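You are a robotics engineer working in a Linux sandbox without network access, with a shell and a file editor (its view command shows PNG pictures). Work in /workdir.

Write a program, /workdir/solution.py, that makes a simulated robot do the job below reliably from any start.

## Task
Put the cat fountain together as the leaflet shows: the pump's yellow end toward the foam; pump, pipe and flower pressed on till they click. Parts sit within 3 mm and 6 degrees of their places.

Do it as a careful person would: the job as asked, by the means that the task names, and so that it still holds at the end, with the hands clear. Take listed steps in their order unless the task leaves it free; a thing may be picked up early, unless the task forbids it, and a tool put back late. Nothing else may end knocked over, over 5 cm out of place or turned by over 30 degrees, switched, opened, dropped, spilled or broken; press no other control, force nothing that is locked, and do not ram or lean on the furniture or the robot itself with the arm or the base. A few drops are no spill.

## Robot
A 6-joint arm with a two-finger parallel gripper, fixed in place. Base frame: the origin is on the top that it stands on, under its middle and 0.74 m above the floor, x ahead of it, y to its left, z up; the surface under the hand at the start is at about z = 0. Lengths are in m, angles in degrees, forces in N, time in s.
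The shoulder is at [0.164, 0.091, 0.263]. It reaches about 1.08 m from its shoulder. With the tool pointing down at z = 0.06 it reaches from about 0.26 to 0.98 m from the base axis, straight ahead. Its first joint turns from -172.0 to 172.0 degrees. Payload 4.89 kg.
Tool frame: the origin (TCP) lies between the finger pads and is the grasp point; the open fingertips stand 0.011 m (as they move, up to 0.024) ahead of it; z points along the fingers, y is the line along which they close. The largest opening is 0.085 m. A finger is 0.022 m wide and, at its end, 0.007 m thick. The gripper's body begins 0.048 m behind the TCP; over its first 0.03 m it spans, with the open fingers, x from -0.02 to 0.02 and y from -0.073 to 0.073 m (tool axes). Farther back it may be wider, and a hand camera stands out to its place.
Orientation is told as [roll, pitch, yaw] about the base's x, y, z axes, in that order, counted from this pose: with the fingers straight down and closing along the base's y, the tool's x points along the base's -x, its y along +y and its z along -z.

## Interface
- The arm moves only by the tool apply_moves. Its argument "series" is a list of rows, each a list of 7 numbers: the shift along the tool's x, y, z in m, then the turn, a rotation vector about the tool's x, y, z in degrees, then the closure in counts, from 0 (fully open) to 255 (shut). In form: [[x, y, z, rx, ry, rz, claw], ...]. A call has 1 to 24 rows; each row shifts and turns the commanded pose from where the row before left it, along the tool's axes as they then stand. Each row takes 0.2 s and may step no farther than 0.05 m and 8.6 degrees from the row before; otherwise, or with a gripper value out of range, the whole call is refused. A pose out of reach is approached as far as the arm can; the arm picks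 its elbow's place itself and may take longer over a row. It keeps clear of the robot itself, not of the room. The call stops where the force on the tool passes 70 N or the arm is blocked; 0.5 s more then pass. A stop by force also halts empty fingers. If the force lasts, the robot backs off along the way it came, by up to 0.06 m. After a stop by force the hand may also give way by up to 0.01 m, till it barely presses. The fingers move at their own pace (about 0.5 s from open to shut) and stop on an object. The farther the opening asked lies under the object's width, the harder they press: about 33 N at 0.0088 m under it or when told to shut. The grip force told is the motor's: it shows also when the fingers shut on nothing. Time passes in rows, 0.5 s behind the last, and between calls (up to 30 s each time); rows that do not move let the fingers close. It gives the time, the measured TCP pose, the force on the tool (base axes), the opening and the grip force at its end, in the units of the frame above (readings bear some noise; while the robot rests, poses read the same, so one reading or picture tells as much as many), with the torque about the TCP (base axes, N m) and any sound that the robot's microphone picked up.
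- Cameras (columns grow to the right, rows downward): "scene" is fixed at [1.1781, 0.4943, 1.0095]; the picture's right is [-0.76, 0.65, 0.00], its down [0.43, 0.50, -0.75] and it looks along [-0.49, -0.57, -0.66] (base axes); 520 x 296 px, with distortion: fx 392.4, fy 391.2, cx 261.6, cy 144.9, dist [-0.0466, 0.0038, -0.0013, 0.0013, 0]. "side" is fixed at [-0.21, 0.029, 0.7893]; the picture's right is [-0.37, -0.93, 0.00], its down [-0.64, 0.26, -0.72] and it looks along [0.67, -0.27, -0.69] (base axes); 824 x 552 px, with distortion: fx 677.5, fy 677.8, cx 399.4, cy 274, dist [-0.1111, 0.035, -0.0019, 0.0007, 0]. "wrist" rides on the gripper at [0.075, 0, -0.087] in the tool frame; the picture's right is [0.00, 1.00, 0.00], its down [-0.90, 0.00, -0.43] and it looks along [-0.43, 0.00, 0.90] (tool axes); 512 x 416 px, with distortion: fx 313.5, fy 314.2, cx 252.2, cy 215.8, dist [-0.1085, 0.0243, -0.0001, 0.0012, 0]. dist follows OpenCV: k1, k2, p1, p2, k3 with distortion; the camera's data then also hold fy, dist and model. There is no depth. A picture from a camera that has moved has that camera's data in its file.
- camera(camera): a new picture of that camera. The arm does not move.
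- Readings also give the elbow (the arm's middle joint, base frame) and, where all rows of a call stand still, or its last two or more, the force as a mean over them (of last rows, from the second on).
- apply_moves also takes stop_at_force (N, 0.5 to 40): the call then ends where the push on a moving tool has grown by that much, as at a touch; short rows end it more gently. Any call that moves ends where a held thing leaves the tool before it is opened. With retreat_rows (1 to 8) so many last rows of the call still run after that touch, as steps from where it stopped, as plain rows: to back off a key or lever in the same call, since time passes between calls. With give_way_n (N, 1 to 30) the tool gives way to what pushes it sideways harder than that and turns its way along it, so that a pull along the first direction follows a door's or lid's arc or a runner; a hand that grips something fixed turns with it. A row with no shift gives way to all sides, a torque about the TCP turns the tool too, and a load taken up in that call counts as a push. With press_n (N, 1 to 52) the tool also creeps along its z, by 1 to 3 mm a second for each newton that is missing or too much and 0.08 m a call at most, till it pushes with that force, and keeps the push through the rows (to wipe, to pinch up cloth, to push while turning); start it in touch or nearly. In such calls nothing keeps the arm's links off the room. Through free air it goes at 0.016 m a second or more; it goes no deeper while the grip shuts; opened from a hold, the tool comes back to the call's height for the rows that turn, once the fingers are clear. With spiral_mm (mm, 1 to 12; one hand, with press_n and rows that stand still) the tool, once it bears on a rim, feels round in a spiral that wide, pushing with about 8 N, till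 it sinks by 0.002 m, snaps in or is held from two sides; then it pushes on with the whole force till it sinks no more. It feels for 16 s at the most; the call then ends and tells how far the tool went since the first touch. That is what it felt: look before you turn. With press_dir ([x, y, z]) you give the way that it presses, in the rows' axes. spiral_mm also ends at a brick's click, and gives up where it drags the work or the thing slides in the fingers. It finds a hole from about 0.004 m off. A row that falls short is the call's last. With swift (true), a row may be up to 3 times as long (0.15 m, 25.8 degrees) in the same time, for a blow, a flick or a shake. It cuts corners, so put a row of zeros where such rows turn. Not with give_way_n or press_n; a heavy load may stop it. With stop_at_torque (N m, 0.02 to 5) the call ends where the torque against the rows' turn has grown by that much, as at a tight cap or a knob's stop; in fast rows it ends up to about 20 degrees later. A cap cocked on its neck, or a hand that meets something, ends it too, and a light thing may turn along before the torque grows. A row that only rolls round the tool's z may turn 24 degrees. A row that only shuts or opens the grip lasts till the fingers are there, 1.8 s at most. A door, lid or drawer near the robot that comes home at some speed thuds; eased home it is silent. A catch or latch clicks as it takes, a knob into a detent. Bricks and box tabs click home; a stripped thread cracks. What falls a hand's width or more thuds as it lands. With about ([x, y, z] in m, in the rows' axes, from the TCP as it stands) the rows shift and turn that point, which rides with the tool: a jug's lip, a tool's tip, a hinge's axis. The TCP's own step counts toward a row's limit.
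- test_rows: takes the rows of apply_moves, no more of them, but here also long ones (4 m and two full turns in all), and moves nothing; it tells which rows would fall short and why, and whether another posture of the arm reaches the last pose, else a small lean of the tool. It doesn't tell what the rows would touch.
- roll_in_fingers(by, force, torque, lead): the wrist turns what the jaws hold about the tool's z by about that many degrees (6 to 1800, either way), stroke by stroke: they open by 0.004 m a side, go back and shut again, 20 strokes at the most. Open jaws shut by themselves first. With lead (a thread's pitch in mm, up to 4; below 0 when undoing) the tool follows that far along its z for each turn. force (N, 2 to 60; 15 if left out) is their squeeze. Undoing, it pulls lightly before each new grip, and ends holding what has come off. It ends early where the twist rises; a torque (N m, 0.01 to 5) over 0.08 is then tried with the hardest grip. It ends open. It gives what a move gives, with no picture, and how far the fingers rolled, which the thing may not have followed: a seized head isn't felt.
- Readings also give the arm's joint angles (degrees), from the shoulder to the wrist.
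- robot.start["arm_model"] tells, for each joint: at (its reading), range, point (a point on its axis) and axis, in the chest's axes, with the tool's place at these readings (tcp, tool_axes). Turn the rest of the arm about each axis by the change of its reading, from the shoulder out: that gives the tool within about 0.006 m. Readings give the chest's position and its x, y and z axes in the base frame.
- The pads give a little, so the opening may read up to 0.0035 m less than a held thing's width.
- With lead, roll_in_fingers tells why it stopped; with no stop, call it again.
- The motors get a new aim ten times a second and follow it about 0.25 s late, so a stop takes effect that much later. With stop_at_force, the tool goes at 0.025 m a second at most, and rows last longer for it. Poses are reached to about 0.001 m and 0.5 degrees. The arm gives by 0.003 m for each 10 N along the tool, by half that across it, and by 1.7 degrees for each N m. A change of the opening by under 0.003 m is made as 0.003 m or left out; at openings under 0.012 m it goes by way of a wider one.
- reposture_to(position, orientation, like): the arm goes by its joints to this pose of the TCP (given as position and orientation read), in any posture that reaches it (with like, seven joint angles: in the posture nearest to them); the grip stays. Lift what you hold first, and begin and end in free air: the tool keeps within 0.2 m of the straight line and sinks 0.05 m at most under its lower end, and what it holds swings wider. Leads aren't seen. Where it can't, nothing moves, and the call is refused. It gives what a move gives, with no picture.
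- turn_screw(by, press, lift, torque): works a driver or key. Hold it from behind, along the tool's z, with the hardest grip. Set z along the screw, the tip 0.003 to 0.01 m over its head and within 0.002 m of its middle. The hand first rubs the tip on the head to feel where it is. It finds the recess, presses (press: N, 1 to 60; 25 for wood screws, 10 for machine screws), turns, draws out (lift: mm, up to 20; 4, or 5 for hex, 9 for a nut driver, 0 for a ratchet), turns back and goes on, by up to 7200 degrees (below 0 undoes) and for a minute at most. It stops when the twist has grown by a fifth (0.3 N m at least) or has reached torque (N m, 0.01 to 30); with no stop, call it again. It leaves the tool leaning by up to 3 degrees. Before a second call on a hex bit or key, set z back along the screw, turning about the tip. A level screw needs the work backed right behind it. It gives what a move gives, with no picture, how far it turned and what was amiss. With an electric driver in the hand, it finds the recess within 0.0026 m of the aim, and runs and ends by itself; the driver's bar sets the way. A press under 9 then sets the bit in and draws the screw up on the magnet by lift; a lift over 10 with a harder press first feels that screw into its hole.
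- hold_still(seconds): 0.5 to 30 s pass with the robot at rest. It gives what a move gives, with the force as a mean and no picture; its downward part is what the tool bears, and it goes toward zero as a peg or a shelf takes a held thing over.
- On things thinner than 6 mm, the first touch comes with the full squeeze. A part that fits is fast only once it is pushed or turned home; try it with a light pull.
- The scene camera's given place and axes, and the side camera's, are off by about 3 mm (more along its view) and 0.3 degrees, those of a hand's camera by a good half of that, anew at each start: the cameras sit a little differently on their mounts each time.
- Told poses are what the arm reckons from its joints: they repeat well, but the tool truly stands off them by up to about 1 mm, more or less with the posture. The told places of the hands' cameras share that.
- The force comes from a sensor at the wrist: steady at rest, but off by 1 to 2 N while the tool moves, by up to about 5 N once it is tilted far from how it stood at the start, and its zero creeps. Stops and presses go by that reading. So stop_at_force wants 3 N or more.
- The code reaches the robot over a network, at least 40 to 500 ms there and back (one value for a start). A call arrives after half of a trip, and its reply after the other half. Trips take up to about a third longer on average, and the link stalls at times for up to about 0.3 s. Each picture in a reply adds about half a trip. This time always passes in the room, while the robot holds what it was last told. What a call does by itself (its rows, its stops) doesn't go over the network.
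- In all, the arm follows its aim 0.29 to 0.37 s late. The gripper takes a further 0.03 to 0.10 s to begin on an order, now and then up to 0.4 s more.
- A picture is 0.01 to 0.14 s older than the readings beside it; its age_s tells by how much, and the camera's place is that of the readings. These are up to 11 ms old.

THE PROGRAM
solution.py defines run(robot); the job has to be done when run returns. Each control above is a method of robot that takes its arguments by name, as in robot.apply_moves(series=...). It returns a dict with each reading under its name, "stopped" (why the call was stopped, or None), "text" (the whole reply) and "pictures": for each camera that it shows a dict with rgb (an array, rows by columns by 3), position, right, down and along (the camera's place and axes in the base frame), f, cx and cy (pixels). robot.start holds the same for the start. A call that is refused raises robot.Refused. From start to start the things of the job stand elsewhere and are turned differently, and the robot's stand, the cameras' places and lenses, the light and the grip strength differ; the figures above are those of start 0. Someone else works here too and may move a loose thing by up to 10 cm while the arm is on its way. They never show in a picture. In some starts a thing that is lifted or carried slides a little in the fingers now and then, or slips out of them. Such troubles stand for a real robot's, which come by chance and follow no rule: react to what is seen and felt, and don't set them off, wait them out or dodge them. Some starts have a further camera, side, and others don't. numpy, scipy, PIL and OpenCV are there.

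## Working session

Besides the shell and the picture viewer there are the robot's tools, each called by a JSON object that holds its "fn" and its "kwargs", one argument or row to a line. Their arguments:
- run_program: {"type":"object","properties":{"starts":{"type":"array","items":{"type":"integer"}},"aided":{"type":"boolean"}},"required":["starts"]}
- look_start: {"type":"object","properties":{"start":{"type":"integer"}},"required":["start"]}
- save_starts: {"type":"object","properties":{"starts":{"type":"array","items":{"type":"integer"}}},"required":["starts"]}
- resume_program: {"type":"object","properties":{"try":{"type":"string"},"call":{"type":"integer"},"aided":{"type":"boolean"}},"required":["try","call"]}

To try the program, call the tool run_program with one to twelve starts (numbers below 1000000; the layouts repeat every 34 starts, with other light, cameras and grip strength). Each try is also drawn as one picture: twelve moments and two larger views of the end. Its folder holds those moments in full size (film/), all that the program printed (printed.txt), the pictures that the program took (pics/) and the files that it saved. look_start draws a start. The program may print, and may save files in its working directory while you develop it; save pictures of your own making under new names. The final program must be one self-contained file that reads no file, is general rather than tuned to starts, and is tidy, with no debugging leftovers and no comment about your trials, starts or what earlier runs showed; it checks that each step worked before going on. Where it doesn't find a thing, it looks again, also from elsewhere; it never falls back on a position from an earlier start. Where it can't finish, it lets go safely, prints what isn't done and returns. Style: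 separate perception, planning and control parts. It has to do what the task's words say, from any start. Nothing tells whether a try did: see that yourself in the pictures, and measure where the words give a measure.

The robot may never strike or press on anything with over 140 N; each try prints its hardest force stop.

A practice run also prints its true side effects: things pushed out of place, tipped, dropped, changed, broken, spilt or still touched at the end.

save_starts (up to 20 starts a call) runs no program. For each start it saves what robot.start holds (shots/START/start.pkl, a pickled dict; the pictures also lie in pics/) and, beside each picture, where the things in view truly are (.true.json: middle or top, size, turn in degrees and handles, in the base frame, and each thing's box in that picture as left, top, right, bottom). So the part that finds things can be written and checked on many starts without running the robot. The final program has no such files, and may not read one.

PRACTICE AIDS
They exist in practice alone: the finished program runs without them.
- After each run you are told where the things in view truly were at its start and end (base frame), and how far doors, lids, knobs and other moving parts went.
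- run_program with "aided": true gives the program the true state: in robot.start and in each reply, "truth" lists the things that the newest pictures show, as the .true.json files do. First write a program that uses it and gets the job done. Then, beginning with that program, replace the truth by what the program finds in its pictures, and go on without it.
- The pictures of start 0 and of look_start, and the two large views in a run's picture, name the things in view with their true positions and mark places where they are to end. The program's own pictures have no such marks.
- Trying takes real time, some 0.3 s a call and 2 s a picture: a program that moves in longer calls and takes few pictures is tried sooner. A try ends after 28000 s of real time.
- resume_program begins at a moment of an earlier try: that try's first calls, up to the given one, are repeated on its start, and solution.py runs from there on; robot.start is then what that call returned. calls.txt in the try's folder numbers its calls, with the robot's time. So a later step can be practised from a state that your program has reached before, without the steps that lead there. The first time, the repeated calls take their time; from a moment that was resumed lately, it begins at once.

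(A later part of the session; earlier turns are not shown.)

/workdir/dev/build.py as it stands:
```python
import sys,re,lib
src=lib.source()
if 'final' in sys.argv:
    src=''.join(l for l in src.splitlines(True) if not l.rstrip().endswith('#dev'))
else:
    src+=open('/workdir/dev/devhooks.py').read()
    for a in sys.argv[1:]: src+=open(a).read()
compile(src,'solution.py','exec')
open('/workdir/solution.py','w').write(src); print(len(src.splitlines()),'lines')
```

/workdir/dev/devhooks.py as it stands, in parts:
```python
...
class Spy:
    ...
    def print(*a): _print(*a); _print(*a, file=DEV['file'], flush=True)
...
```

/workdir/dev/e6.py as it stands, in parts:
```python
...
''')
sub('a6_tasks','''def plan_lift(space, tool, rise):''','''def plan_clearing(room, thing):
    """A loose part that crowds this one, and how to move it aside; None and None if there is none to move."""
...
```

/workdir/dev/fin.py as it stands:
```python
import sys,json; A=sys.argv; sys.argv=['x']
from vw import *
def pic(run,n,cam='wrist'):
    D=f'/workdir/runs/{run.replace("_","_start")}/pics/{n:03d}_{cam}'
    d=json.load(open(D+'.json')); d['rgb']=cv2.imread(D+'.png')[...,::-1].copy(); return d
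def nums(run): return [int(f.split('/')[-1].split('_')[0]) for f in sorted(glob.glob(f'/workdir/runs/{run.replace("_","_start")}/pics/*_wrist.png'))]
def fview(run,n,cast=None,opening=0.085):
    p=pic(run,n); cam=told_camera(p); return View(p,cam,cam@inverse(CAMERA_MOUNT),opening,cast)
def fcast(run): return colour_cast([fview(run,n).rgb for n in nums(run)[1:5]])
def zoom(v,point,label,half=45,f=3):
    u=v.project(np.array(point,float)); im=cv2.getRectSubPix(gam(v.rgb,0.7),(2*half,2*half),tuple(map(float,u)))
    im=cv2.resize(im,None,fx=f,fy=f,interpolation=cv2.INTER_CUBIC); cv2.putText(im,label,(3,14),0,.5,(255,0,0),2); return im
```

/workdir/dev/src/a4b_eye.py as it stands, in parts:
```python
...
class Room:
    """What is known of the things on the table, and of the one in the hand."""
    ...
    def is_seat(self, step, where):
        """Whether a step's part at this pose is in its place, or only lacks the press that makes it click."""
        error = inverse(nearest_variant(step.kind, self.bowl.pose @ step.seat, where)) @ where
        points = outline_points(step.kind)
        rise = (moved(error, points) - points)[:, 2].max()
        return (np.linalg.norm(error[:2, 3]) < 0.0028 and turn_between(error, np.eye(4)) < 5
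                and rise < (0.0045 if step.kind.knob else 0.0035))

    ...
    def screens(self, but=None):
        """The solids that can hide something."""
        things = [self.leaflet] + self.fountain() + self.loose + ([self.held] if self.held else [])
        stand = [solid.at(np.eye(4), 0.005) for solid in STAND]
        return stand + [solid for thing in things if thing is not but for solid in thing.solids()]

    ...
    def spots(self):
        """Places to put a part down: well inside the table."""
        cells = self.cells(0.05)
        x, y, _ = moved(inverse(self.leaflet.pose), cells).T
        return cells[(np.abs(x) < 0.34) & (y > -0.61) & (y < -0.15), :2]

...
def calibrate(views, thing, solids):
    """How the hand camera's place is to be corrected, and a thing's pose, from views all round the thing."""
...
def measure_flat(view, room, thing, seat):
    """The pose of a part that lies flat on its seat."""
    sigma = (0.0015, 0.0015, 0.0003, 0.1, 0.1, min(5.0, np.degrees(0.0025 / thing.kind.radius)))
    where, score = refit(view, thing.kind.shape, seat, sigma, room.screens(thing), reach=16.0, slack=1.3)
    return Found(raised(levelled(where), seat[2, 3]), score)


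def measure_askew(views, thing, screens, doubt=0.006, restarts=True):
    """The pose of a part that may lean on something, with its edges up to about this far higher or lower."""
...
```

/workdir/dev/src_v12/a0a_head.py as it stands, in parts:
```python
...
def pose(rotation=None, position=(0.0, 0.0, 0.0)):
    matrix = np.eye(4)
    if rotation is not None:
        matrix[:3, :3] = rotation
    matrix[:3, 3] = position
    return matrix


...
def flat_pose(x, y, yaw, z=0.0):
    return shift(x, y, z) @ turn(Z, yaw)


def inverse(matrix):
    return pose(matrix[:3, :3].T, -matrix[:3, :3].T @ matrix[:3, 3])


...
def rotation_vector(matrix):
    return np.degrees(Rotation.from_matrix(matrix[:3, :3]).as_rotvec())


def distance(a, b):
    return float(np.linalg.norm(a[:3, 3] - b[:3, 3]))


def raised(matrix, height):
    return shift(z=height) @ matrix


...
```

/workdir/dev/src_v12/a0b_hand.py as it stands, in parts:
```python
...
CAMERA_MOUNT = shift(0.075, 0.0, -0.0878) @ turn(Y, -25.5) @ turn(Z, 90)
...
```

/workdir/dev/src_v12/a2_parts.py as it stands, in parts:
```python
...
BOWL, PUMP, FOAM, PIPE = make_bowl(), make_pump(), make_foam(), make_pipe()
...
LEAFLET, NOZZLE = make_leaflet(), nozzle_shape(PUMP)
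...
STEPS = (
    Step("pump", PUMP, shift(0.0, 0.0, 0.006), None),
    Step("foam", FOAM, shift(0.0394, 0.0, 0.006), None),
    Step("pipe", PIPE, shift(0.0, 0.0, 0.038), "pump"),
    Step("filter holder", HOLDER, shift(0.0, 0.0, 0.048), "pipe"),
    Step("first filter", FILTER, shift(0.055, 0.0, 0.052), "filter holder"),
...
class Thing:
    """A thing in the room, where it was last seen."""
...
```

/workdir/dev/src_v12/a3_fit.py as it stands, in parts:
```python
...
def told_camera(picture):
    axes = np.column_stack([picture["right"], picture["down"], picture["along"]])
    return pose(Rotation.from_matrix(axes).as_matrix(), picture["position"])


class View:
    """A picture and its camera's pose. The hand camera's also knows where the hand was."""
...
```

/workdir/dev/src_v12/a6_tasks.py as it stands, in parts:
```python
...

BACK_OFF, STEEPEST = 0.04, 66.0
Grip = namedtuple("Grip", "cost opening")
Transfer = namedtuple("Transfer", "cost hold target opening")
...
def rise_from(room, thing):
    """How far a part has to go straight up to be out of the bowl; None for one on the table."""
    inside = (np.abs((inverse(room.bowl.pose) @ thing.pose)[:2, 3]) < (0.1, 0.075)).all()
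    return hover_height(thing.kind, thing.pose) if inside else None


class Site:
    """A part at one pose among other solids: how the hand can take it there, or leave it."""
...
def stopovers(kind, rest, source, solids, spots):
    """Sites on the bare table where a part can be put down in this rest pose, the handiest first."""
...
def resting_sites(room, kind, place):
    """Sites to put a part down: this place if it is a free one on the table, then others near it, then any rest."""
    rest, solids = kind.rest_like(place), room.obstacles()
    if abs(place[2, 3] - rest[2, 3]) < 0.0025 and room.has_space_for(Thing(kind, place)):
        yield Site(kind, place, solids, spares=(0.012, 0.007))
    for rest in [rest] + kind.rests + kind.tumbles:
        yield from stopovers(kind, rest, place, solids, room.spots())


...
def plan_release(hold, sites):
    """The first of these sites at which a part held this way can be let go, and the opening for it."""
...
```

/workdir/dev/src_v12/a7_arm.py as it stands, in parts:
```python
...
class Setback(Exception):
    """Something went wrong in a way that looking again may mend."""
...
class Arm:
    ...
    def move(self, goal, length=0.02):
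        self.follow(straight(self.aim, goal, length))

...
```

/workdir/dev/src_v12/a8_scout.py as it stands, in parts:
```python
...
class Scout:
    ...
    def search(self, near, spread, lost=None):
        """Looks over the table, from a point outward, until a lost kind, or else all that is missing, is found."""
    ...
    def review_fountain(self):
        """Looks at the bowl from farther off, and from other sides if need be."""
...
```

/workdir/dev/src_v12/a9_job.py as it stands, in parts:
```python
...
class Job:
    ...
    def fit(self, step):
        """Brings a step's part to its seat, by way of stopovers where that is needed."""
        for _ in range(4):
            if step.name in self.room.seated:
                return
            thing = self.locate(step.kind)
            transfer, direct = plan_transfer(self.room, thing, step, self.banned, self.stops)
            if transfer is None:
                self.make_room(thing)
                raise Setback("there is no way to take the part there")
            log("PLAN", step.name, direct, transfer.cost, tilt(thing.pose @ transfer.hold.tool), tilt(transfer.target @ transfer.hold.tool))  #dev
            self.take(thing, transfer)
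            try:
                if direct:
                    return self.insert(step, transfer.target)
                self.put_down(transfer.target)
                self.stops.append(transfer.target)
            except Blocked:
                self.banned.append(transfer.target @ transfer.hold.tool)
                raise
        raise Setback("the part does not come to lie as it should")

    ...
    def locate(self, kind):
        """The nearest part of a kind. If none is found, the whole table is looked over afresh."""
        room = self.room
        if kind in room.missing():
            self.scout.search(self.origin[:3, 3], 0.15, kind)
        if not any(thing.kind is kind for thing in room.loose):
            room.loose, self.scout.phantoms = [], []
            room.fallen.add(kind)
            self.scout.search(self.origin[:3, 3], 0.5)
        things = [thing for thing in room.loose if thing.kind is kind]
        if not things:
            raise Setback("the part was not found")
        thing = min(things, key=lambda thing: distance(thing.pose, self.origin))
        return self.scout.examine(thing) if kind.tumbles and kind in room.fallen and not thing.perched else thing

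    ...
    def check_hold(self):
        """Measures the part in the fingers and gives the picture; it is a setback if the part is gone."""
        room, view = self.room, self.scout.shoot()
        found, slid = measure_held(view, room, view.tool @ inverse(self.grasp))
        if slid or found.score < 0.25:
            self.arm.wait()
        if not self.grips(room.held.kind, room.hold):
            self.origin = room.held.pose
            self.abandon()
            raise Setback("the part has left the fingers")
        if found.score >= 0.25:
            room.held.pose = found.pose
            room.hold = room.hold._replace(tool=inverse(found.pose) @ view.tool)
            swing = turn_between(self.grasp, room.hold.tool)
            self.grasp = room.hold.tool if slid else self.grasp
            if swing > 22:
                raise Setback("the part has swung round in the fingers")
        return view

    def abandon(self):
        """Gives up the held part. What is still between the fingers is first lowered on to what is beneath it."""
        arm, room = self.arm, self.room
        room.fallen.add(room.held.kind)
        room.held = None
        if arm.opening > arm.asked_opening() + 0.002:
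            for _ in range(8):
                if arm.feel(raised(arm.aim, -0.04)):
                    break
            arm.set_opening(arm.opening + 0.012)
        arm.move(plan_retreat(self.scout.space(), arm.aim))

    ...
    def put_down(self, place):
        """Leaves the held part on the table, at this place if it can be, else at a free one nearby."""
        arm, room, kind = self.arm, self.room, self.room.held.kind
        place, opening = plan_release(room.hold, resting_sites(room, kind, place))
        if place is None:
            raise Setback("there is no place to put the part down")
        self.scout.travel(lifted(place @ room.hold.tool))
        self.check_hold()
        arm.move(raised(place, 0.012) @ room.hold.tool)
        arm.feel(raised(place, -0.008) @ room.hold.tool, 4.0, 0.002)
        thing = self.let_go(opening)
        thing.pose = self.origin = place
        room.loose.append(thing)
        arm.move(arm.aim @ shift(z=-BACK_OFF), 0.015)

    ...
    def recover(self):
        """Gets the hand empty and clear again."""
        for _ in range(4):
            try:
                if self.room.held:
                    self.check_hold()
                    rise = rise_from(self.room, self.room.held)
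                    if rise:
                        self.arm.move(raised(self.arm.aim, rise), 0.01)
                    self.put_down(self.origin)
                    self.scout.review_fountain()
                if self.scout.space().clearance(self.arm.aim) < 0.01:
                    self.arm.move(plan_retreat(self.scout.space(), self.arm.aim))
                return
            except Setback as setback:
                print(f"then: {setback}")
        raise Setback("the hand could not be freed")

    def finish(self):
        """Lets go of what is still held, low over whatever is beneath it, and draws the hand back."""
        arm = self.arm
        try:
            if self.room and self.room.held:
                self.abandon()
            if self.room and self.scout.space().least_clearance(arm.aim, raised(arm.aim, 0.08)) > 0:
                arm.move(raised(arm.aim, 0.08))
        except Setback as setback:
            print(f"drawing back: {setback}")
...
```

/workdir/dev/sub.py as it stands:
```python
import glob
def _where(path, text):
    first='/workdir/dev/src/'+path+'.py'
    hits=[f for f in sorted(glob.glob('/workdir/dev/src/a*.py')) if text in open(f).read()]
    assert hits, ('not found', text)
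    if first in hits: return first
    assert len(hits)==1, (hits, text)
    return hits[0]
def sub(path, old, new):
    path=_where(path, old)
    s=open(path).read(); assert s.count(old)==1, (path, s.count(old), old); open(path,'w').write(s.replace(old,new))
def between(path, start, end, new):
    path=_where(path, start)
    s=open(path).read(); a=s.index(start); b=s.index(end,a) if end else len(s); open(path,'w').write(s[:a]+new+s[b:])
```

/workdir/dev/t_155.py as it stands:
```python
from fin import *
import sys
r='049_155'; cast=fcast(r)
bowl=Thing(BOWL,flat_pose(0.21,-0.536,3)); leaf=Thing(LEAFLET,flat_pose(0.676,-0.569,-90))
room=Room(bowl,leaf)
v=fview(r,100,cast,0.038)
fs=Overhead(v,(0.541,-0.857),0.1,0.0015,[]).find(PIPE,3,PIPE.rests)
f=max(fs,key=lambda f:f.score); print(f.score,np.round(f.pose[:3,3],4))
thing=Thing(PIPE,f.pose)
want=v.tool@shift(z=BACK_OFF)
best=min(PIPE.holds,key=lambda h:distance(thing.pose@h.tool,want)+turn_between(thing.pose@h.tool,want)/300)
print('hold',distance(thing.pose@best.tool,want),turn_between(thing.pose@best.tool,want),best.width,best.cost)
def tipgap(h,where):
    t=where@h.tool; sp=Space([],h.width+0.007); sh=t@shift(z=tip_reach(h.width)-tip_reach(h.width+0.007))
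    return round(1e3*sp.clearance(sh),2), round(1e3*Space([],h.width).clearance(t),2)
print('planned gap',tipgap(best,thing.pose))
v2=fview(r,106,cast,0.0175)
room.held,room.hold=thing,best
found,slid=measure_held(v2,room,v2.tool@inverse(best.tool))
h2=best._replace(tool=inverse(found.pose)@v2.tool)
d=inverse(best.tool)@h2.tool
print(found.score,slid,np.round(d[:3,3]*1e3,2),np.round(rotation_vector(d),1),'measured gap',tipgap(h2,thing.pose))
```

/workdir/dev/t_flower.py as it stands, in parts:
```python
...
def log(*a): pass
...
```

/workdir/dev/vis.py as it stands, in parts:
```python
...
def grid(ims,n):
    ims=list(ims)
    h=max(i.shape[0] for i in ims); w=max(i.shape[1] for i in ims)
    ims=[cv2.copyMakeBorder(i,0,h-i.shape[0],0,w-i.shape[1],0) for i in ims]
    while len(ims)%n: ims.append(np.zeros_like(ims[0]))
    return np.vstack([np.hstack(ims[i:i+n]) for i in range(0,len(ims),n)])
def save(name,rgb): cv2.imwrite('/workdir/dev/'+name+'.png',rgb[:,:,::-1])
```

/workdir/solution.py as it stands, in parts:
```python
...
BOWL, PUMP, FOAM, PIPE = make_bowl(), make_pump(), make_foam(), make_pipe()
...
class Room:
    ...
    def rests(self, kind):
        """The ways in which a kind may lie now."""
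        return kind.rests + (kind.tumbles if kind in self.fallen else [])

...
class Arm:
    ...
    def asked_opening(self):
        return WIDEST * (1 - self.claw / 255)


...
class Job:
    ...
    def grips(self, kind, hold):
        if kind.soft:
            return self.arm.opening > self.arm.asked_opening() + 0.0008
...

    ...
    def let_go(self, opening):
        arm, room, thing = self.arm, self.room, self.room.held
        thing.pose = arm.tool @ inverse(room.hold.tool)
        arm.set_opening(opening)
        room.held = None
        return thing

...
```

View /workdir/runs/049_start148/film.png

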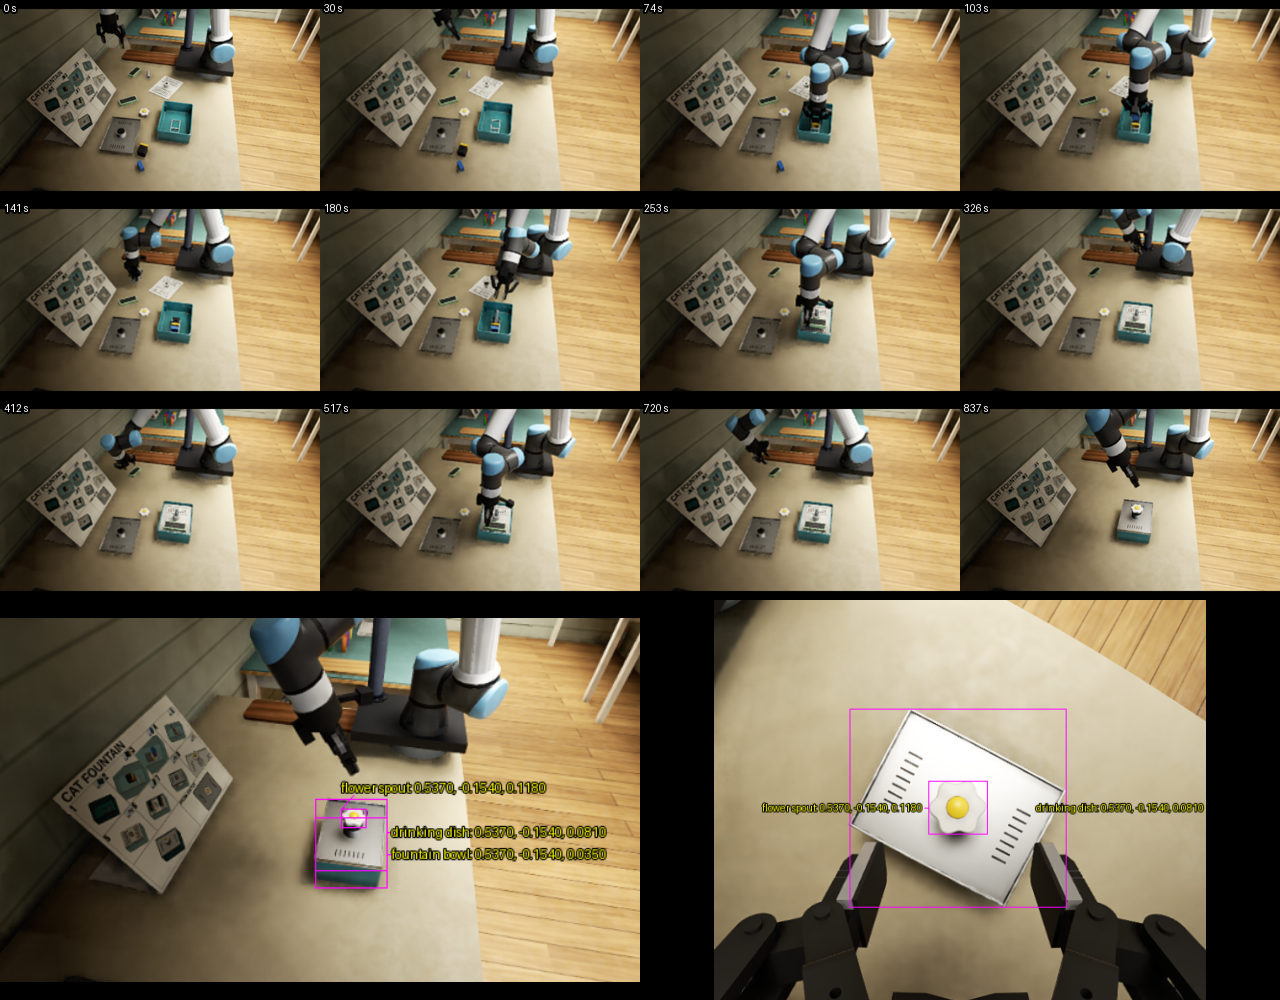

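```bash
cd /workdir/dev; python3 - <<'E'
from fin import *
r='049_148'
ns=nums(r); print(len(ns))
out=[]
for n in ns:
    p=pic(r,n); t=told_camera(p)@inverse(CAMERA_MOUNT)
    out.append(f"{n}:{t[0,3]:.2f},{t[1,3]:.2f},{t[2,3]:.2f}")
print(' '.join(out))
E
```

```text
152
0:0.29,-0.54,0.29 3:0.56,-0.23,0.18 5:0.56,-0.21,0.14 8:0.56,-0.15,0.29 11:0.52,-0.18,0.12 13:0.42,-0.15,0.31 16:0.28,-0.41,0.34 19:0.65,-0.47,0.31 22:0.72,-0.27,0.15 24:0.72,-0.27,0.08 30:0.72,-0.27,0.11 34:0.54,-0.15,0.13 38:0.54,-0.15,0.06 51:0.54,-0.15,0.12 54:0.79,-0.26,0.15 56:0.79,-0.26,0.08 62:0.79,-0.26,0.11 65:0.58,-0.15,0.13 68:0.58,-0.15,0.06 75:0.58,-0.15,0.12 78:0.14,-0.39,0.14 80:0.14,-0.40,0.07 86:0.14,-0.40,0.11 89:0.27,-0.44,0.06 96:0.33,-0.48,0.07 98:0.30,-0.47,0.05 104:0.29,-0.46,0.09 106:0.52,-0.15,0.15 110:0.52,-0.15,0.11 117:0.50,-0.15,0.17 130:0.55,-0.18,0.22 133:0.25,-0.25,0.15 135:0.25,-0.25,0.08 140:0.25,-0.25,0.07 143:0.54,-0.19,0.17 146:0.54,-0.15,0.16 153:0.54,-0.15,0.17 155:0.44,-0.46,0.14 157:0.44,-0.46,0.07 163:0.44,-0.46,0.11 165:0.59,-0.18,0.13 169:0.59,-0.18,0.11 175:0.59,-0.18,0.16 178:0.19,-0.39,0.18 180:0.19,-0.39,0.18 182:0.19,-0.39,0.18 184:0.19,-0.39,0.18 187:0.23,-0.33,0.20 189:0.35,-0.49,0.18 191:0.32,-0.56,0.20 193:0.05,-0.41,0.19 196:0.56,-0.25,0.20 198:0.43,-0.55,0.18 200:0.31,-0.12,0.19 202:0.52,-0.57,0.20 205:0.09,-0.20,0.19 207:0.35,-0.55,0.18 209:0.72,-0.32,0.20 211:0.64,-0.57,0.20 214:0.28,-0.32,0.20 217:0.13,-0.19,0.20 219:0.44,-0.56,0.20 221:0.02,-0.33,0.15 224:0.62,-0.59,0.20 226:0.62,0.05,0.18 228:0.83,-0.57,0.18 230:0.92,0.01,0.18 233:0.73,-0.56,0.20 235:0.96,-0.43,0.19 237:0.74,-0.23,0.18 239:0.84,0.12,0.18 241:0.70,-0.60,0.20 244:0.18,-0.50,0.09 246:0.21,-0.50,0.18 248:0.42,-0.47,0.18 250:0.29,-0.30,0.18 252:0.52,-0.44,0.20 254:0.38,-0.59,0.20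 256:0.45,-0.19,0.20 259:0.04,-0.58,0.19 262:0.44,-0.57,0.20 264:0.32,-0.12,0.19 266:0.32,-0.56,0.20 268:0.60,-0.57,0.20 271:0.09,-0.20,0.19 273:0.55,-0.55,0.18 275:0.77,-0.26,0.18 277:0.53,0.02,0.18 279:0.52,-0.57,0.20 281:0.72,-0.57,0.20 284:0.51,-0.54,0.18 286:0.63,-0.55,0.18 288:0.88,-0.06,0.18 291:0.16,-0.44,0.09 293:0.60,-0.18,0.19 295:0.59,-0.18,0.12 301:0.59,-0.18,0.12 303:0.59,-0.18,0.12 306:0.59,-0.18,0.11 312:0.59,-0.18,0.16 314:0.54,-0.17,0.20 316:0.47,-0.33,0.20 319:0.55,-0.45,0.18 321:0.85,-0.05,0.20 323:0.32,-0.44,0.20 325:0.30,-0.00,0.20 327:0.93,-0.24,0.20 329:0.52,-0.51,0.20 332:0.10,-0.32,0.18 334:0.73,-0.56,0.20 336:1.00,0.01,0.18 338:0.50,-0.59,0.20 340:0.44,-0.55,0.20 342:0.64,-0.56,0.20 344:0.67,0.05,0.18 348:0.12,-0.58,0.18 350:0.38,-0.59,0.20 352:0.15,-0.46,0.10 354:0.54,-0.16,0.34 356:0.45,-0.01,0.31 358:0.81,-0.44,0.34 361:0.87,-0.15,0.32 363:0.50,-0.08,0.34 365:0.23,-0.53,0.31 367:0.56,-0.56,0.34 369:0.06,-0.38,0.31 372:0.50,-0.22,0.34 374:0.64,-0.60,0.34 376:0.65,-0.08,0.34 379:0.39,-0.58,0.34 381:0.18,-0.43,0.14 384:0.19,-0.52,0.14 386:0.20,-0.52,0.14 389:0.11,-0.48,0.14 391:0.11,-0.48,0.07 396:0.11,-0.48,0.11 398:0.48,-0.19,0.13 401:0.48,-0.19,0.11 408:0.48,-0.19,0.16 410:0.65,-0.39,0.15 412:0.65,-0.39,0.08 417:0.65,-0.39,0.11 419:0.54,-0.19,0.17 422:0.54,-0.15,0.16 428:0.54,-0.15,0.18 430:0.49,-0.33,0.14 433:0.49,-0.33,0.07 438:0.49,-0.33,0.11 440:0.54,-0.15,0.17 443:0.54,-0.15,0.15 454:0.54,-0.15,0.21 456:0.55,-0.18,0.22
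```

```bash
cd /workdir/dev; python3 - <<'E'
from fin import *
r='049_148'
ims=[]
for n in [169,175,178,184,244,293,295,312,381,384,386,389]:
    p=pic(r,n); im=gam(p['rgb'],0.8).copy(); cv2.putText(im,str(n),(5,20),0,.7,(255,0,0),2); ims.append(im)
save('a',grid(ims,4))
E
```

```text
(no output)
```

View /workdir/dev/a.png

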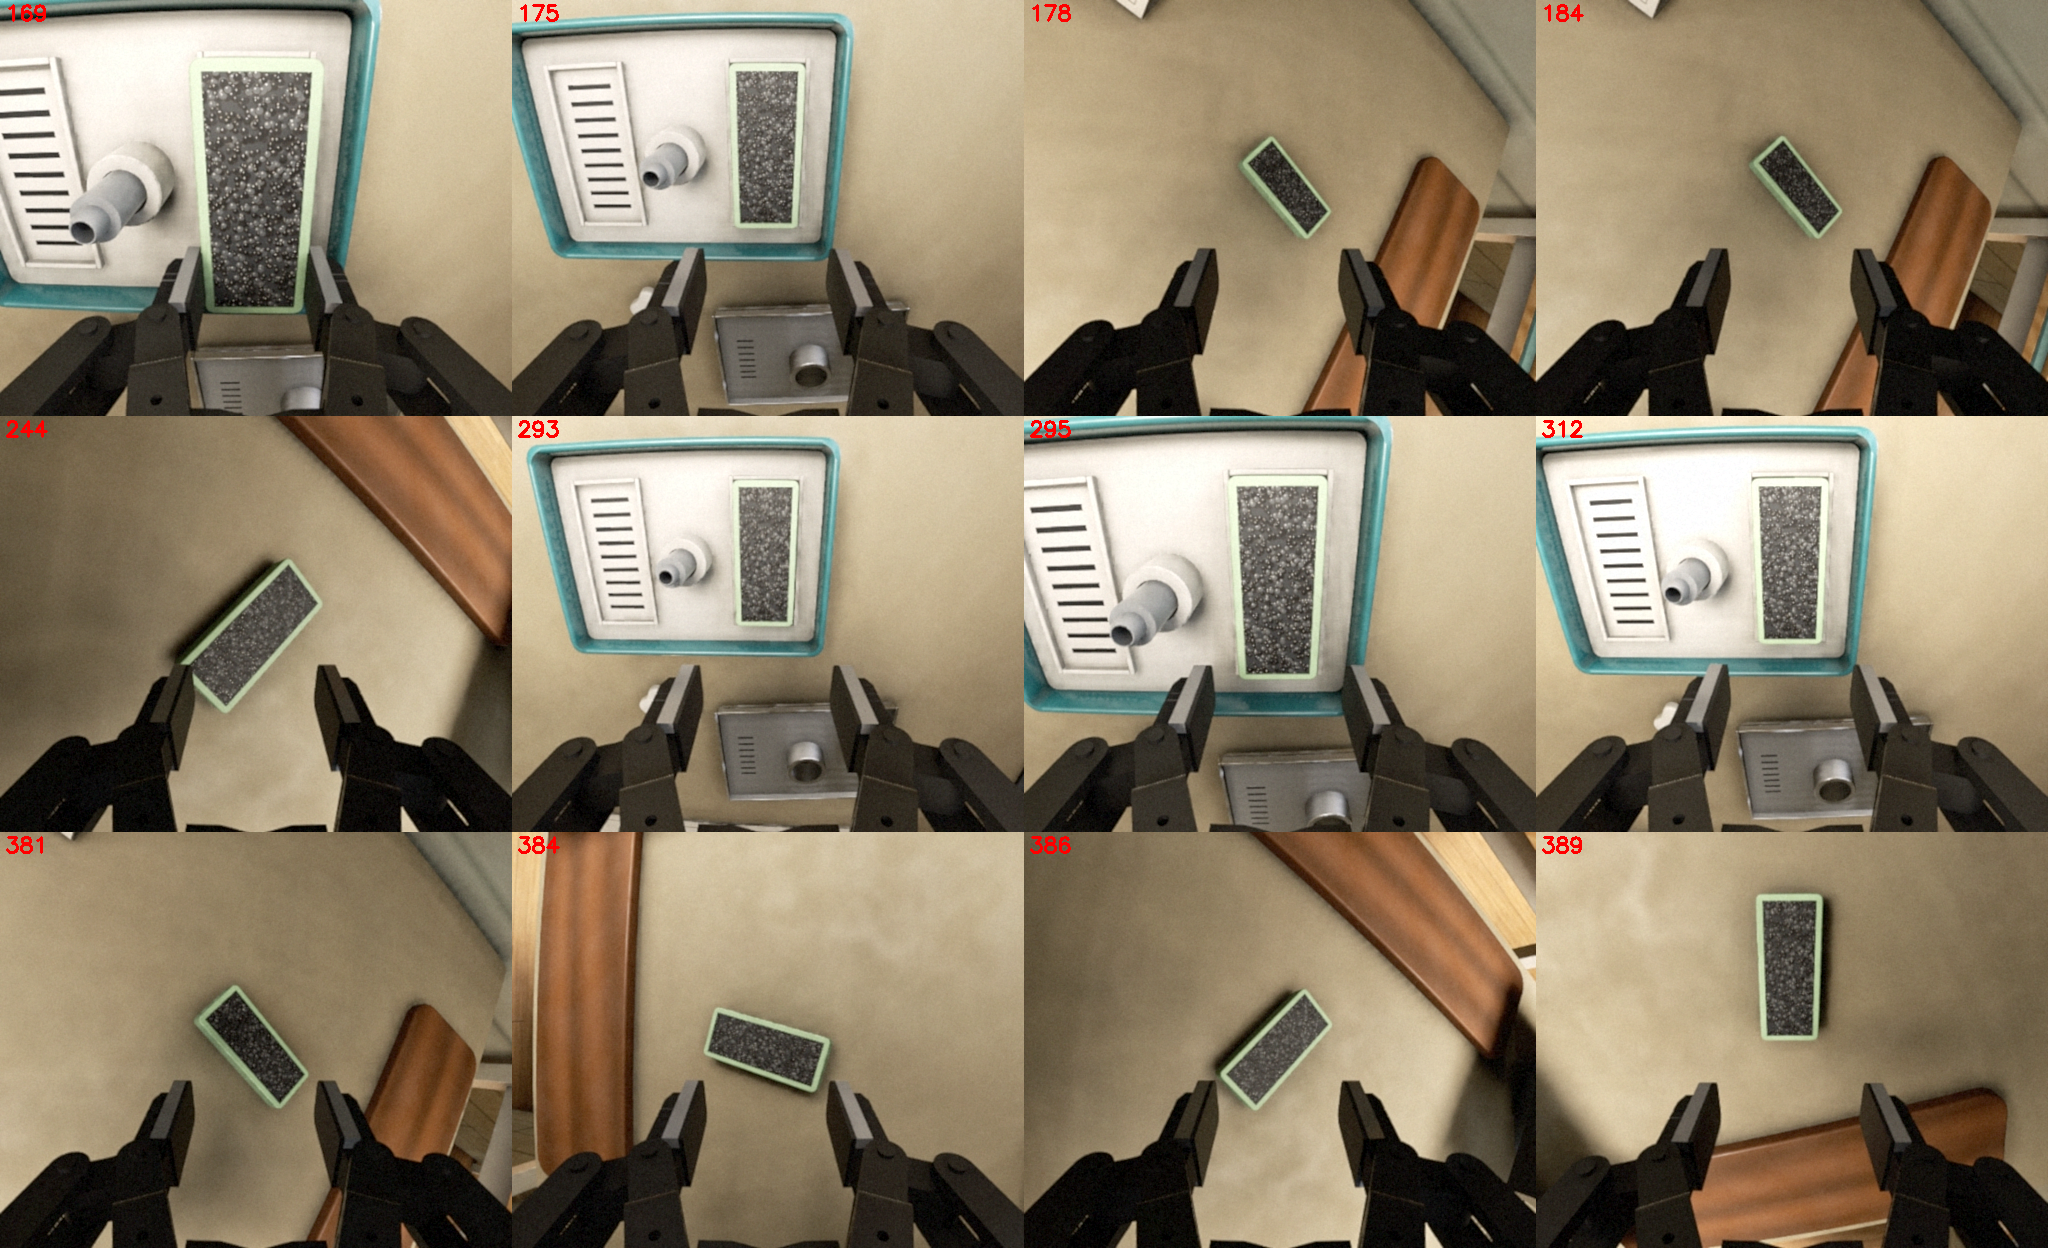

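```bash
cd /workdir/dev; cat > t_148.py <<'E'
from fin import *
r='049_148'; cast=fcast(r)
bowl=Thing(BOWL,flat_pose(0.537,-0.154,2)); leaf=Thing(LEAFLET,flat_pose(0.541,-0.642,179))
room=Room(bowl,leaf)
vs=[fview(r,n,cast) for n in (3,5,8,11)]
corr,found=calibrate(vs,bowl,room.screens(bowl)); print('bowl',found.score,np.round(found.pose[:3,3],4),np.round(corr[:3,3]*1e3,2),np.round(rotation_vector(corr),2))
room.bowl.pose=found.pose
for s in STEPS[:4]: room.seated[s.name]=Thing(s.kind,room.bowl.pose@s.seat)
step=STEPS[4]; print(step.name)
for n in (175,312):
    p=pic(r,n); cam=told_camera(p); view=View(p,cam@corr,cam@inverse(CAMERA_MOUNT),0.052,cast)
    seat=room.seat(step); thing=Thing(step.kind,seat.copy())
    room.loose=[thing]
    flat=measure_flat(view,room,thing,seat)
    for dz in (0,0.001,0.002,-0.001):
        thing.pose=raised(seat,dz)
        askew=measure_askew([view],thing,room.screens(thing))
        for nm,f in (('flat',flat),('askew',askew)):
            e=inverse(seat)@f.pose
            print(n,dz,nm,round(f.score,3),np.round(e[:3,3]*1e3,2),np.round(rotation_vector(e),1),room.is_seat(step,f.pose))
E
python3 t_148.py 2>&1 | tail -20
```

```text
bowl 0.5873309571447176 [ 0.54 -0.15  0.  ] [-1.68 -0.64 -2.53] [-0.24  0.19  0.02]
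first filter
175 0 flat 0.726 [-0.82 -0.24  0.  ] [0.  0.  0.1] True
175 0 askew 0.769 [-1.99 -0.38 -0.62] [-0.3  4.8  0. ] True
175 0.001 flat 0.726 [-0.82 -0.24  0.  ] [0.  0.  0.1] True
175 0.001 askew 0.765 [-2.01 -0.3  -0.35] [-0.1  4.9  0. ] True
175 0.002 flat 0.726 [-0.82 -0.24  0.  ] [0.  0.  0.1] True
175 0.002 askew 0.76 [-2.02 -0.24 -0.09] [0.1 4.9 0.1] True
175 -0.001 flat 0.726 [-0.82 -0.24  0.  ] [0.  0.  0.1] True
175 -0.001 askew 0.77 [-1.97 -0.44 -0.9 ] [-0.5  4.8  0. ] True
312 0 flat 0.734 [-0.32 -0.45  0.  ] [0.  0.  0.3] True
312 0 askew 0.756 [-0.25 -0.72 -1.07] [-0.7 -0.1  0.3] True
312 0.001 flat 0.734 [-0.32 -0.45  0.  ] [0.  0.  0.3] True
312 0.001 askew 0.764 [-1.5  -0.48 -0.21] [0.1 4.9 0.3] True
312 0.002 flat 0.734 [-0.32 -0.45  0.  ] [0.  0.  0.3] True
312 0.002 askew 0.757 [-1.53 -0.41  0.08] [0.3 5.  0.3] True
312 -0.001 flat 0.734 [-0.32 -0.45  0.  ] [0.  0.  0.3] True
312 -0.001 askew 0.759 [-0.24 -0.78 -1.31] [-0.9 -0.1  0.3] True
```

```bash
cd /workdir/dev; grep -n "log(" src/a9_job.py | cut -c1-260; grep -h "inspect\|seated" ../runs/0{2,3,4}*/printed.txt | grep -i filter | grep -v holder | head -5; grep -n "def large" -A4 src/a2_parts.py
```

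```text
63:            log("PLAN", step.name, direct, transfer.cost, tilt(thing.pose @ transfer.hold.tool), tilt(transfer.target @ transfer.hold.tool))  #dev
80:            log("CLEARING", other.kind.name, transfer.cost)  #dev
125:        log("gripped", arm.opening, hold.width, arm.grip_force)  #dev
240:            log("touch", kind.name, error[:3, 3] * 1e3, rotation_vector(error), arm.force, touched)  #dev
262:        log("CHECK", step.name, *[x for f in (flat, askew) for e in [inverse(nearest_variant(step.kind, room.bowl.pose @ step.seat, f.pose)) @ f.pose] for x in (e[:3, 3] * 1e3, rotation_vector(e), f.score)], thing.clicked)  #dev
282:            log("top", (arm.tool[2, 3] - tool[2, 3]) * 1e3)  #dev
302:        log("SQUARE", rotation_vector(inverse(seat) @ thing.pose)[2], off_truth(FLOWER, thing.pose))  #dev
70:    def large(self):
71-        """Whether it is large enough for a slight tilt to show in a picture."""
72-        return self.radius > 0.04
73-
74-    @property
```

```bash
cd /workdir/dev; grep -H "CHECK.* filter " ../runs/0{2,3,4}*/printed.txt | grep -v holder | head -2; python3 - <<'E'
import glob,re,numpy as np
rows=[]
for f in sorted(glob.glob('/workdir/runs/0[234]*/printed.txt')):
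    L=open(f).read().splitlines()
    for i,l in enumerate(L):
        m=re.search(r'CHECK (first filter|second filter|dish|filter holder) (.*)',l)
        if not m: continue
        v=[float(x) for x in re.findall(r'-?\d+\.?\d*(?:e-?\d+)?',m[2])]
        if len(v)!=14: continue
        bad=any('does not sit right' in x for x in L[i+1:i+3])
        rows.append((m[1].split()[-1],v[6]/max(v[13],1e-3),v,bad,f.split('/')[-2]))
for k in ('filter','dish','holder'):
    R=sorted([r for r in rows if r[0]==k],key=lambda r:r[1])
    print(k,len(R))
    for r in R[:9]: print('  ',round(r[1],3),r[2][6],r[2][7:],r[3],r[4])
E
```

```text
filter 0
dish 0
holder 0
```

```bash
cd /workdir/dev; ls ../runs | tail -3; grep -l CHECK ../runs/*/printed.txt | wc -l; cat show.sh; ls ../runs/044_start60
```

```text
049_start153
049_start154
049_start155
4
#!/bin/bash
# show.sh 009_37
sed -e "/> hardest press[^/]*\/ stops so far: [0-9]*$/d" -e "s/np.float64//g" -e "s/stopped in row [0-9]*: the force on the tool changed by as much as was asked;.*/TOUCH/" /workdir/runs/${1/_/_start}/log.txt | awk '/\] view /{v=$3; next} {if(v){printf "v%s ",v; v=""} print}'
calls.txt
film
film.png
log.txt
pics
printed.txt
solution.py
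v001.pkl
v002.pkl
v003.pkl
v004.pkl
v005.pkl
v006.pkl
v007.pkl
v008.pkl
v009.pkl
v010.pkl
v011.pkl
v012.pkl
v013.pkl
v014.pkl
v015.pkl
v016.pkl
v017.pkl
v018.pkl
v019.pkl
v020.pkl
v021.pkl
v022.pkl
v023.pkl
v024.pkl
v025.pkl
v026.pkl
v027.pkl
v028.pkl
v029.pkl
v030.pkl
v031.pkl
v032.pkl
v033.pkl
v034.pkl
v035.pkl
v036.pkl
v037.pkl
v038.pkl
v039.pkl
v040.pkl
v041.pkl
v042.pkl
v043.pkl
v044.pkl
v045.pkl
v046.pkl
v047.pkl
v048.pkl
```

```bash
cd /workdir/dev; python3 - <<'E'
import glob,re,numpy as np
rows=[]
for f in sorted(glob.glob('/workdir/runs/0[234]*/log.txt')):
    L=open(f).read().replace('np.float64','').splitlines()
    for i,l in enumerate(L):
        m=re.search(r'CHECK (first filter|second filter|dish|filter holder) (.*)',l)
        if not m: continue
        v=[float(x) for x in re.findall(r'-?\d+\.?\d*(?:e-?\d+)?',m[2])]
        if len(v)!=14: continue
        bad=any('does not sit right' in x for x in L[i+1:i+3])
        rows.append((m[1].split()[-1],v[6]/max(v[13],1e-3),v,bad,f.split('/')[-2]))
for k in ('filter','dish','holder'):
    R=sorted([r for r in rows if r[0]==k],key=lambda r:r[1])
    print(k,len(R))
    for r in R[:10]: print('  ',round(r[1],3),r[2][6],r[2][7:],r[3],r[4])
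E
```

```text
filter 148
   0.941 0.64 [0.74, -1.36, -0.96, -0.87, -0.22, 0.09, 0.68] False 020_start54
   0.948 0.73 [-0.68, -0.16, -0.66, 0.08, 4.59, -0.03, 0.77] False 020_start52
   0.949 0.74 [0.35, -1.58, -1.58, -0.8, -0.24, 0.12, 0.78] False 027_start80
   0.951 0.77 [-1.29, 0.81, -1.56, 0.67, 0.41, -0.12, 0.81] False 038_start126
   0.959 0.7 [-0.15, 0.41, -1.01, -0.04, 0.37, -0.05, 0.73] False 038_start121
   0.962 0.75 [-0.49, 1.71, -1.27, 0.66, 0.39, 0.14, 0.78] False 027_start80
   0.963 0.78 [1.04, -0.15, -0.24, 0.19, -4.79, 0.17, 0.81] False 020_start49
   0.963 0.78 [-1.7, 1.31, -0.56, 0.23, 5.24, 0.29, 0.81] False 020_start57
   0.963 0.78 [-0.86, 0.94, -1.3, 0.95, 0.1, 0.04, 0.81] False 027_start75
   0.963 0.78 [-1.01, 0.67, -1.1, 0.51, 0.24, -0.1, 0.81] False 038_start126
dish 71
   0.949 0.74 [1.26, -0.46, -0.17, -0.17, -0.66, 0.18, 0.78] False 038_start130
   0.958 0.69 [0.09, 0.69, 0.59, 0.14, 0.56, -0.17, 0.72] False 027_start76
   0.959 0.7 [-0.89, 0.31, -2.63, -0.41, 0.28, 0.44, 0.73] False 038_start121
   0.96 0.72 [0.63, -0.11, 0.15, -0.05, -0.65, 0.16, 0.75] False 023_start62
   0.96 0.72 [-0.43, -0.1, -0.27, -0.19, -0.57, 0.31, 0.75] False 027_start77
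   0.96 0.72 [-0.59, 1.09, 0.88, -0.15, -0.08, 0.02, 0.75] False 027_start79
   0.961 0.73 [0.31, -0.11, -0.62, 0.06, -0.46, -0.36, 0.76] False 020_start53
   0.961 0.73 [0.57, 0.16, 0.29, 1.12, -0.49, 0.28, 0.76] False 043_start55
   0.961 0.74 [-0.11, -0.61, -0.44, -0.12, 0.46, -0.17, 0.77] False 020_start52
   0.961 0.74 [0.28, -0.63, 0.86, -0.32, -0.24, 0.13, 0.77] False 020_start54
holder 77
   0.934 0.71 [-0.39, 0.84, 1.21, -0.07, -1.21, 0.16, 0.76] False 035_start110
   0.943 0.66 [-1.68, 0.11, 1.3, 0.07, 0.56, 0.06, 0.7] False 023_start69
   0.943 0.66 [-0.43, 1.03, 1.47, 0.09, -0.27, 0.1, 0.7] False 027_start76
   0.962 0.76 [0.32, -0.12, 1.16, 0.11, 0.18, -0.06, 0.79] False 027_start81
   0.963 0.79 [0.93, 0.41, 1.17, 0.02, -0.32, 0.04, 0.82] False 027_start74
   0.964 0.81 [-0.36, 0.83, 1.33, 0.13, 0.28, 0.01, 0.84] False 020_start59
   0.972 0.7 [1.14, -0.05, 1.04, -0.18, -0.02, 0.02, 0.72] False 027_start83
   0.973 0.73 [0.24, 1.05, 0.98, -0.12, -0.14, 0.13, 0.75] False 022_start58
   0.973 0.73 [-0.76, 0.58, 0.9, 0.0, 0.3, 0.24, 0.75] False 034_start103
   0.974 0.74 [-0.54, 0.11, 0.99, -0.02, 0.23, 0.09, 0.76] False 020_start54
```

```bash
cd /workdir/dev; python3 - <<'E'
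from sub import *
sub('a6_tasks', "BACK_OFF, STEEPEST = 0.04, 66.0\n", "BACK_OFF, SETTLE, STEEPEST = 0.04, 0.004, 66.0\n")
sub('a6_tasks', '''    """Sites to put a part down: this place if it is a free one on the table, then others near it, then any rest."""
''', '''    """Sites to put a part down: this place if it is a free one on the table, then others near it, then any rest.

    They leave the part a little way to settle, as the fingertips meet the table first if it sits deep between them.
    """
''')
sub('a6_tasks', "yield Site(kind, place, solids, spares=(0.012, 0.007))", "yield Site(kind, raised(place, SETTLE), solids, spares=(0.012, 0.007))")
sub('a6_tasks', "yield from stopovers(kind, rest, place, solids, room.spots())", "yield from stopovers(kind, raised(rest, SETTLE), place, solids, room.spots())")
sub('a9_job', '''        place, opening = plan_release(room.hold, resting_sites(room, kind, place))
        if place is None:
            raise Setback("there is no place to put the part down")
''', '''        release, opening = plan_release(room.hold, resting_sites(room, kind, place))
        if release is None:
            raise Setback("there is no place to put the part down")
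        place = raised(release, -SETTLE)
''')
sub('a9_job', '''        """The nearest part of a kind. If none is found, the whole table is looked over afresh."""''', '''        """A part of a kind: one that is perched, else the nearest. If none is found, all is looked over afresh."""''')
sub('a9_job', "thing = min(things, key=lambda thing: distance(thing.pose, self.origin))", "thing = min(things, key=lambda thing: (not thing.perched, distance(thing.pose, self.origin)))")
sub('a9_job', '''            self.origin = room.held.pose
            self.abandon()
''', '''            self.abandon()
''')
sub('a9_job', '''        room.fallen.add(room.held.kind)
        room.held = None
''', '''        room.fallen.add(room.held.kind)
        self.origin, room.held = room.held.pose, None
''')
sub('a9_job', '''        for _ in range(4):
            try:
                if self.room.held:
                    self.check_hold()
                    rise = rise_from(self.room, self.room.held)
                    if rise:
                        self.arm.move(raised(self.arm.aim, rise), 0.01)
                    self.put_down(self.origin)
                    self.scout.review_fountain()
''', '''        for free_hand in [self.put_back] * 4 + [self.abandon] * 2:
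            try:
                if self.room.held:
                    free_hand()
''')
sub('a9_job', '''        raise Setback("the hand could not be freed")
''', '''        raise Setback("the hand could not be freed")

    def put_back(self):
        """Returns the held part to the table, where it came from or near there."""
        self.check_hold()
        rise = rise_from(self.room, self.room.held)
        if rise:
            self.arm.move(raised(self.arm.aim, rise), 0.01)
        self.put_down(self.origin)
        self.scout.review_fountain()
''')
E
diff -r src_v12 src; cat src/a7_arm.py | grep -v '#dev$'
```

```text
diff -r src_v12/a6_tasks.py src/a6_tasks.py
5c5
< BACK_OFF, STEEPEST = 0.04, 66.0
---
> BACK_OFF, SETTLE, STEEPEST = 0.04, 0.004, 66.0
108c108,111
<     """Sites to put a part down: this place if it is a free one on the table, then others near it, then any rest."""
---
>     """Sites to put a part down: this place if it is a free one on the table, then others near it, then any rest.
> 
>     They leave the part a little way to settle, as the fingertips meet the table first if it sits deep between them.
>     """
111c114
<         yield Site(kind, place, solids, spares=(0.012, 0.007))
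---
>         yield Site(kind, raised(place, SETTLE), solids, spares=(0.012, 0.007))
113c116
<         yield from stopovers(kind, rest, place, solids, room.spots())
---
>         yield from stopovers(kind, raised(rest, SETTLE), place, solids, room.spots())
diff -r src_v12/a9_job.py src/a9_job.py
89c89
<         """The nearest part of a kind. If none is found, the whole table is looked over afresh."""
---
>         """A part of a kind: one that is perched, else the nearest. If none is found, all is looked over afresh."""
100c100
<         thing = min(things, key=lambda thing: distance(thing.pose, self.origin))
---
>         thing = min(things, key=lambda thing: (not thing.perched, distance(thing.pose, self.origin)))
150d149
<             self.origin = room.held.pose
166c165
<         room.held = None
---
>         self.origin, room.held = room.held.pose, None
186,187c185,186
<         place, opening = plan_release(room.hold, resting_sites(room, kind, place))
<         if place is None:
---
>         release, opening = plan_release(room.hold, resting_sites(room, kind, place))
>         if release is None:
188a188
>         place = raised(release, -SETTLE)
322c322
<         for _ in range(4):
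---
>         for free_hand in [self.put_back] * 4 + [self.abandon] * 2:
325,330c325
<                     self.check_hold()
<                     rise = rise_from(self.room, self.room.held)
<                     if rise:
<                         self.arm.move(raised(self.arm.aim, rise), 0.01)
<                     self.put_down(self.origin)
<                     self.scout.review_fountain()
---
>                     free_hand()
336a332,340
> 
>     def put_back(self):
>         """Returns the held part to the table, where it came from or near there."""
>         self.check_hold()
>         rise = rise_from(self.room, self.room.held)
>         if rise:
>             self.arm.move(raised(self.arm.aim, rise), 0.01)
>         self.put_down(self.origin)
>         self.scout.review_fountain()
# ======================================================================================
# Control: the arm
# ======================================================================================

class Setback(Exception):
    """Something went wrong in a way that looking again may mend."""


class Blocked(Setback):
    """The hand does not get where it should, so it had better come another way."""


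class Arm:
    """Moves the hand. Rows build on the commanded pose, so that is tracked here as the aim."""

    def __init__(self, robot):
        self.robot, self.claw = robot, 0
        self.clicks = self.pops = 0
        self._read(robot.start)
        self.aim = self.tool

    def _read(self, reply):
        rotation = Rotation.from_euler("xyz", reply["orientation"], degrees=True).as_matrix()
        self.tool = pose(rotation, reply["position"]) @ POINTING_DOWN
        self.opening, self.force = reply["grip_width"], np.array(reply["contact_force"])
        self.stopped = reply.get("stopped")
        self.clicks += bool(re.search("heard:.*(snap|click)", reply.get("text", "")))
        self.pops += bool(re.search("heard:.*pop", reply.get("text", "")))

    def _send(self, tools, **options):
        steps = [inverse(a) @ b for a, b in zip([self.aim] + tools, tools)]
        rows = [[*map(float, step[:3, 3]), *map(float, rotation_vector(step)), self.claw] for step in steps]
        self._read(self.robot.apply_moves(series=rows, **options))
        self.aim = self.tool if self.stopped else tools[-1]

    def follow(self, tools):
        """Goes through free air, a row for each pose, and comes to rest."""
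        tools = tools + tools[-1:]
        for first in range(0, len(tools), 24):
            self._send(tools[first:first + 24])
            if self.stopped or distance(self.aim, self.tool) > 0.008:
                self.aim = self.tool
                if "left the tool" in (self.stopped or ""):
                    raise Setback("the part has slipped on the way")
                raise Blocked(f"the arm stopped on its way ({self.stopped or 'it falls short'})")
        astray = distance(self.aim, self.tool) > 0.002 or turn_between(self.aim, self.tool) > 1
        self.aim = between(self.aim, self.tool, 1.0 if astray else 0.3)

    def move(self, goal, length=0.02):
        self.follow(straight(self.aim, goal, length))

    def feel(self, goal, force=4.0, length=0.003):
        """Goes straight toward the goal until it touches something; tells whether it did."""
        start = self.aim
        way = goal[:3, 3] - start[:3, 3]
        self._send(straight(start, goal, max(length, np.linalg.norm(way) / 23)), stop_at_force=force)
        if self.stopped and "row's line" in self.stopped:
            self.aim = between(start, goal, (self.tool[:3, 3] - start[:3, 3]) @ way / (way @ way))
        if not self.stopped and distance(self.aim, self.tool) > 0.005:
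            self.aim = self.tool
        return bool(self.stopped)

    def press_till_click(self, force, depth):
        """Pushes down step by step, up to this force and depth, and eases off.

        It ends at the first click, unless a joint has popped open that may need a click of its own.
        """
        start, clicks, top, rest = self.aim, self.clicks, self.tool[2, 3], self.force[2]
        for _ in range(12):
            self._send([raised(self.aim, -0.001), raised(self.aim, -0.002)])
            done = self.clicks > clicks and not self.pops
            sunk = top - self.tool[2, 3] > depth + 0.002 * self.pops
            if done or sunk or self.stopped or self.force[2] - rest > force:
                break
        self._send(straight(self.aim, self.tool if self.stopped else raised(start, self.tool[2, 3] - top), 0.004))

    def set_opening(self, opening, wait=True):
        self.claw = int(np.clip(round(255 * (1 - opening / WIDEST)), 0, 255))
        if wait:
            self.wait()

    def wait(self):
        self._send([self.aim])

    def asked_opening(self):
        return WIDEST * (1 - self.claw / 255)
```

```bash
cd /workdir/dev; grep -h -B12 "held foam" ../runs/03*/log.txt | grep gripped | sed 's/np.float64//g' | awk '{print $3,$4}' | sort | uniq -c | sort -k2 | awk 'NR<=3||NR%8==0'; sed -n 158,175p src/a9_job.py
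```

```text
      2 0.01 0.02
     45 0.03 0.04
                raise Setback("the part has swung round in the fingers")
        return view

    def abandon(self):
        """Gives up the held part. What is still between the fingers is first lowered on to what is beneath it."""
        arm, room = self.arm, self.room
        room.fallen.add(room.held.kind)
        self.origin, room.held = room.held.pose, None
        if arm.opening > arm.asked_opening() + 0.002:
            for _ in range(8):
                if arm.feel(raised(arm.aim, -0.04)):
                    break
            arm.set_opening(arm.opening + 0.012)
        arm.move(plan_retreat(self.scout.space(), arm.aim))

    # Putting it down

    def let_go(self, opening):
```

```bash
cd /workdir/dev; python3 - <<'E'
from sub import *
sub('a9_job', '''        arm, room = self.arm, self.room
        room.fallen.add(room.held.kind)
        self.origin, room.held = room.held.pose, None
        if arm.opening > arm.asked_opening() + 0.002:
''', '''        arm, room, thing = self.arm, self.room, self.room.held
        room.fallen.add(thing.kind)
        self.origin, room.held = thing.pose, None
        if self.grips(thing.kind, room.hold) or arm.opening > arm.asked_opening() + 0.002:
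''')
E
cat >> t_155.py <<'E'
room.hold=h2
for pl in (thing.pose, flat_pose(0.4,-0.4,30)@PIPE.rests[0]):
    rel,op=plan_release(h2,resting_sites(room,PIPE,pl)); print(None if rel is None else (np.round((rel-pl)[:3,3]*1e3,1),op))
E
python3 t_155.py 2>&1 | tail -3; python3 build.py final; awk 'length>120' ../solution.py | wc -l; cp -r src src_v13
```

```text
0.5813403859359347 True [-0.98 -0.47  0.78] [ 0.2  0.3 -1.2] measured gap (0.37, 1.21)
(array([0., 0., 4.]), 0.03)
(array([0., 0., 4.]), 0.03)
2396 lines
0
```

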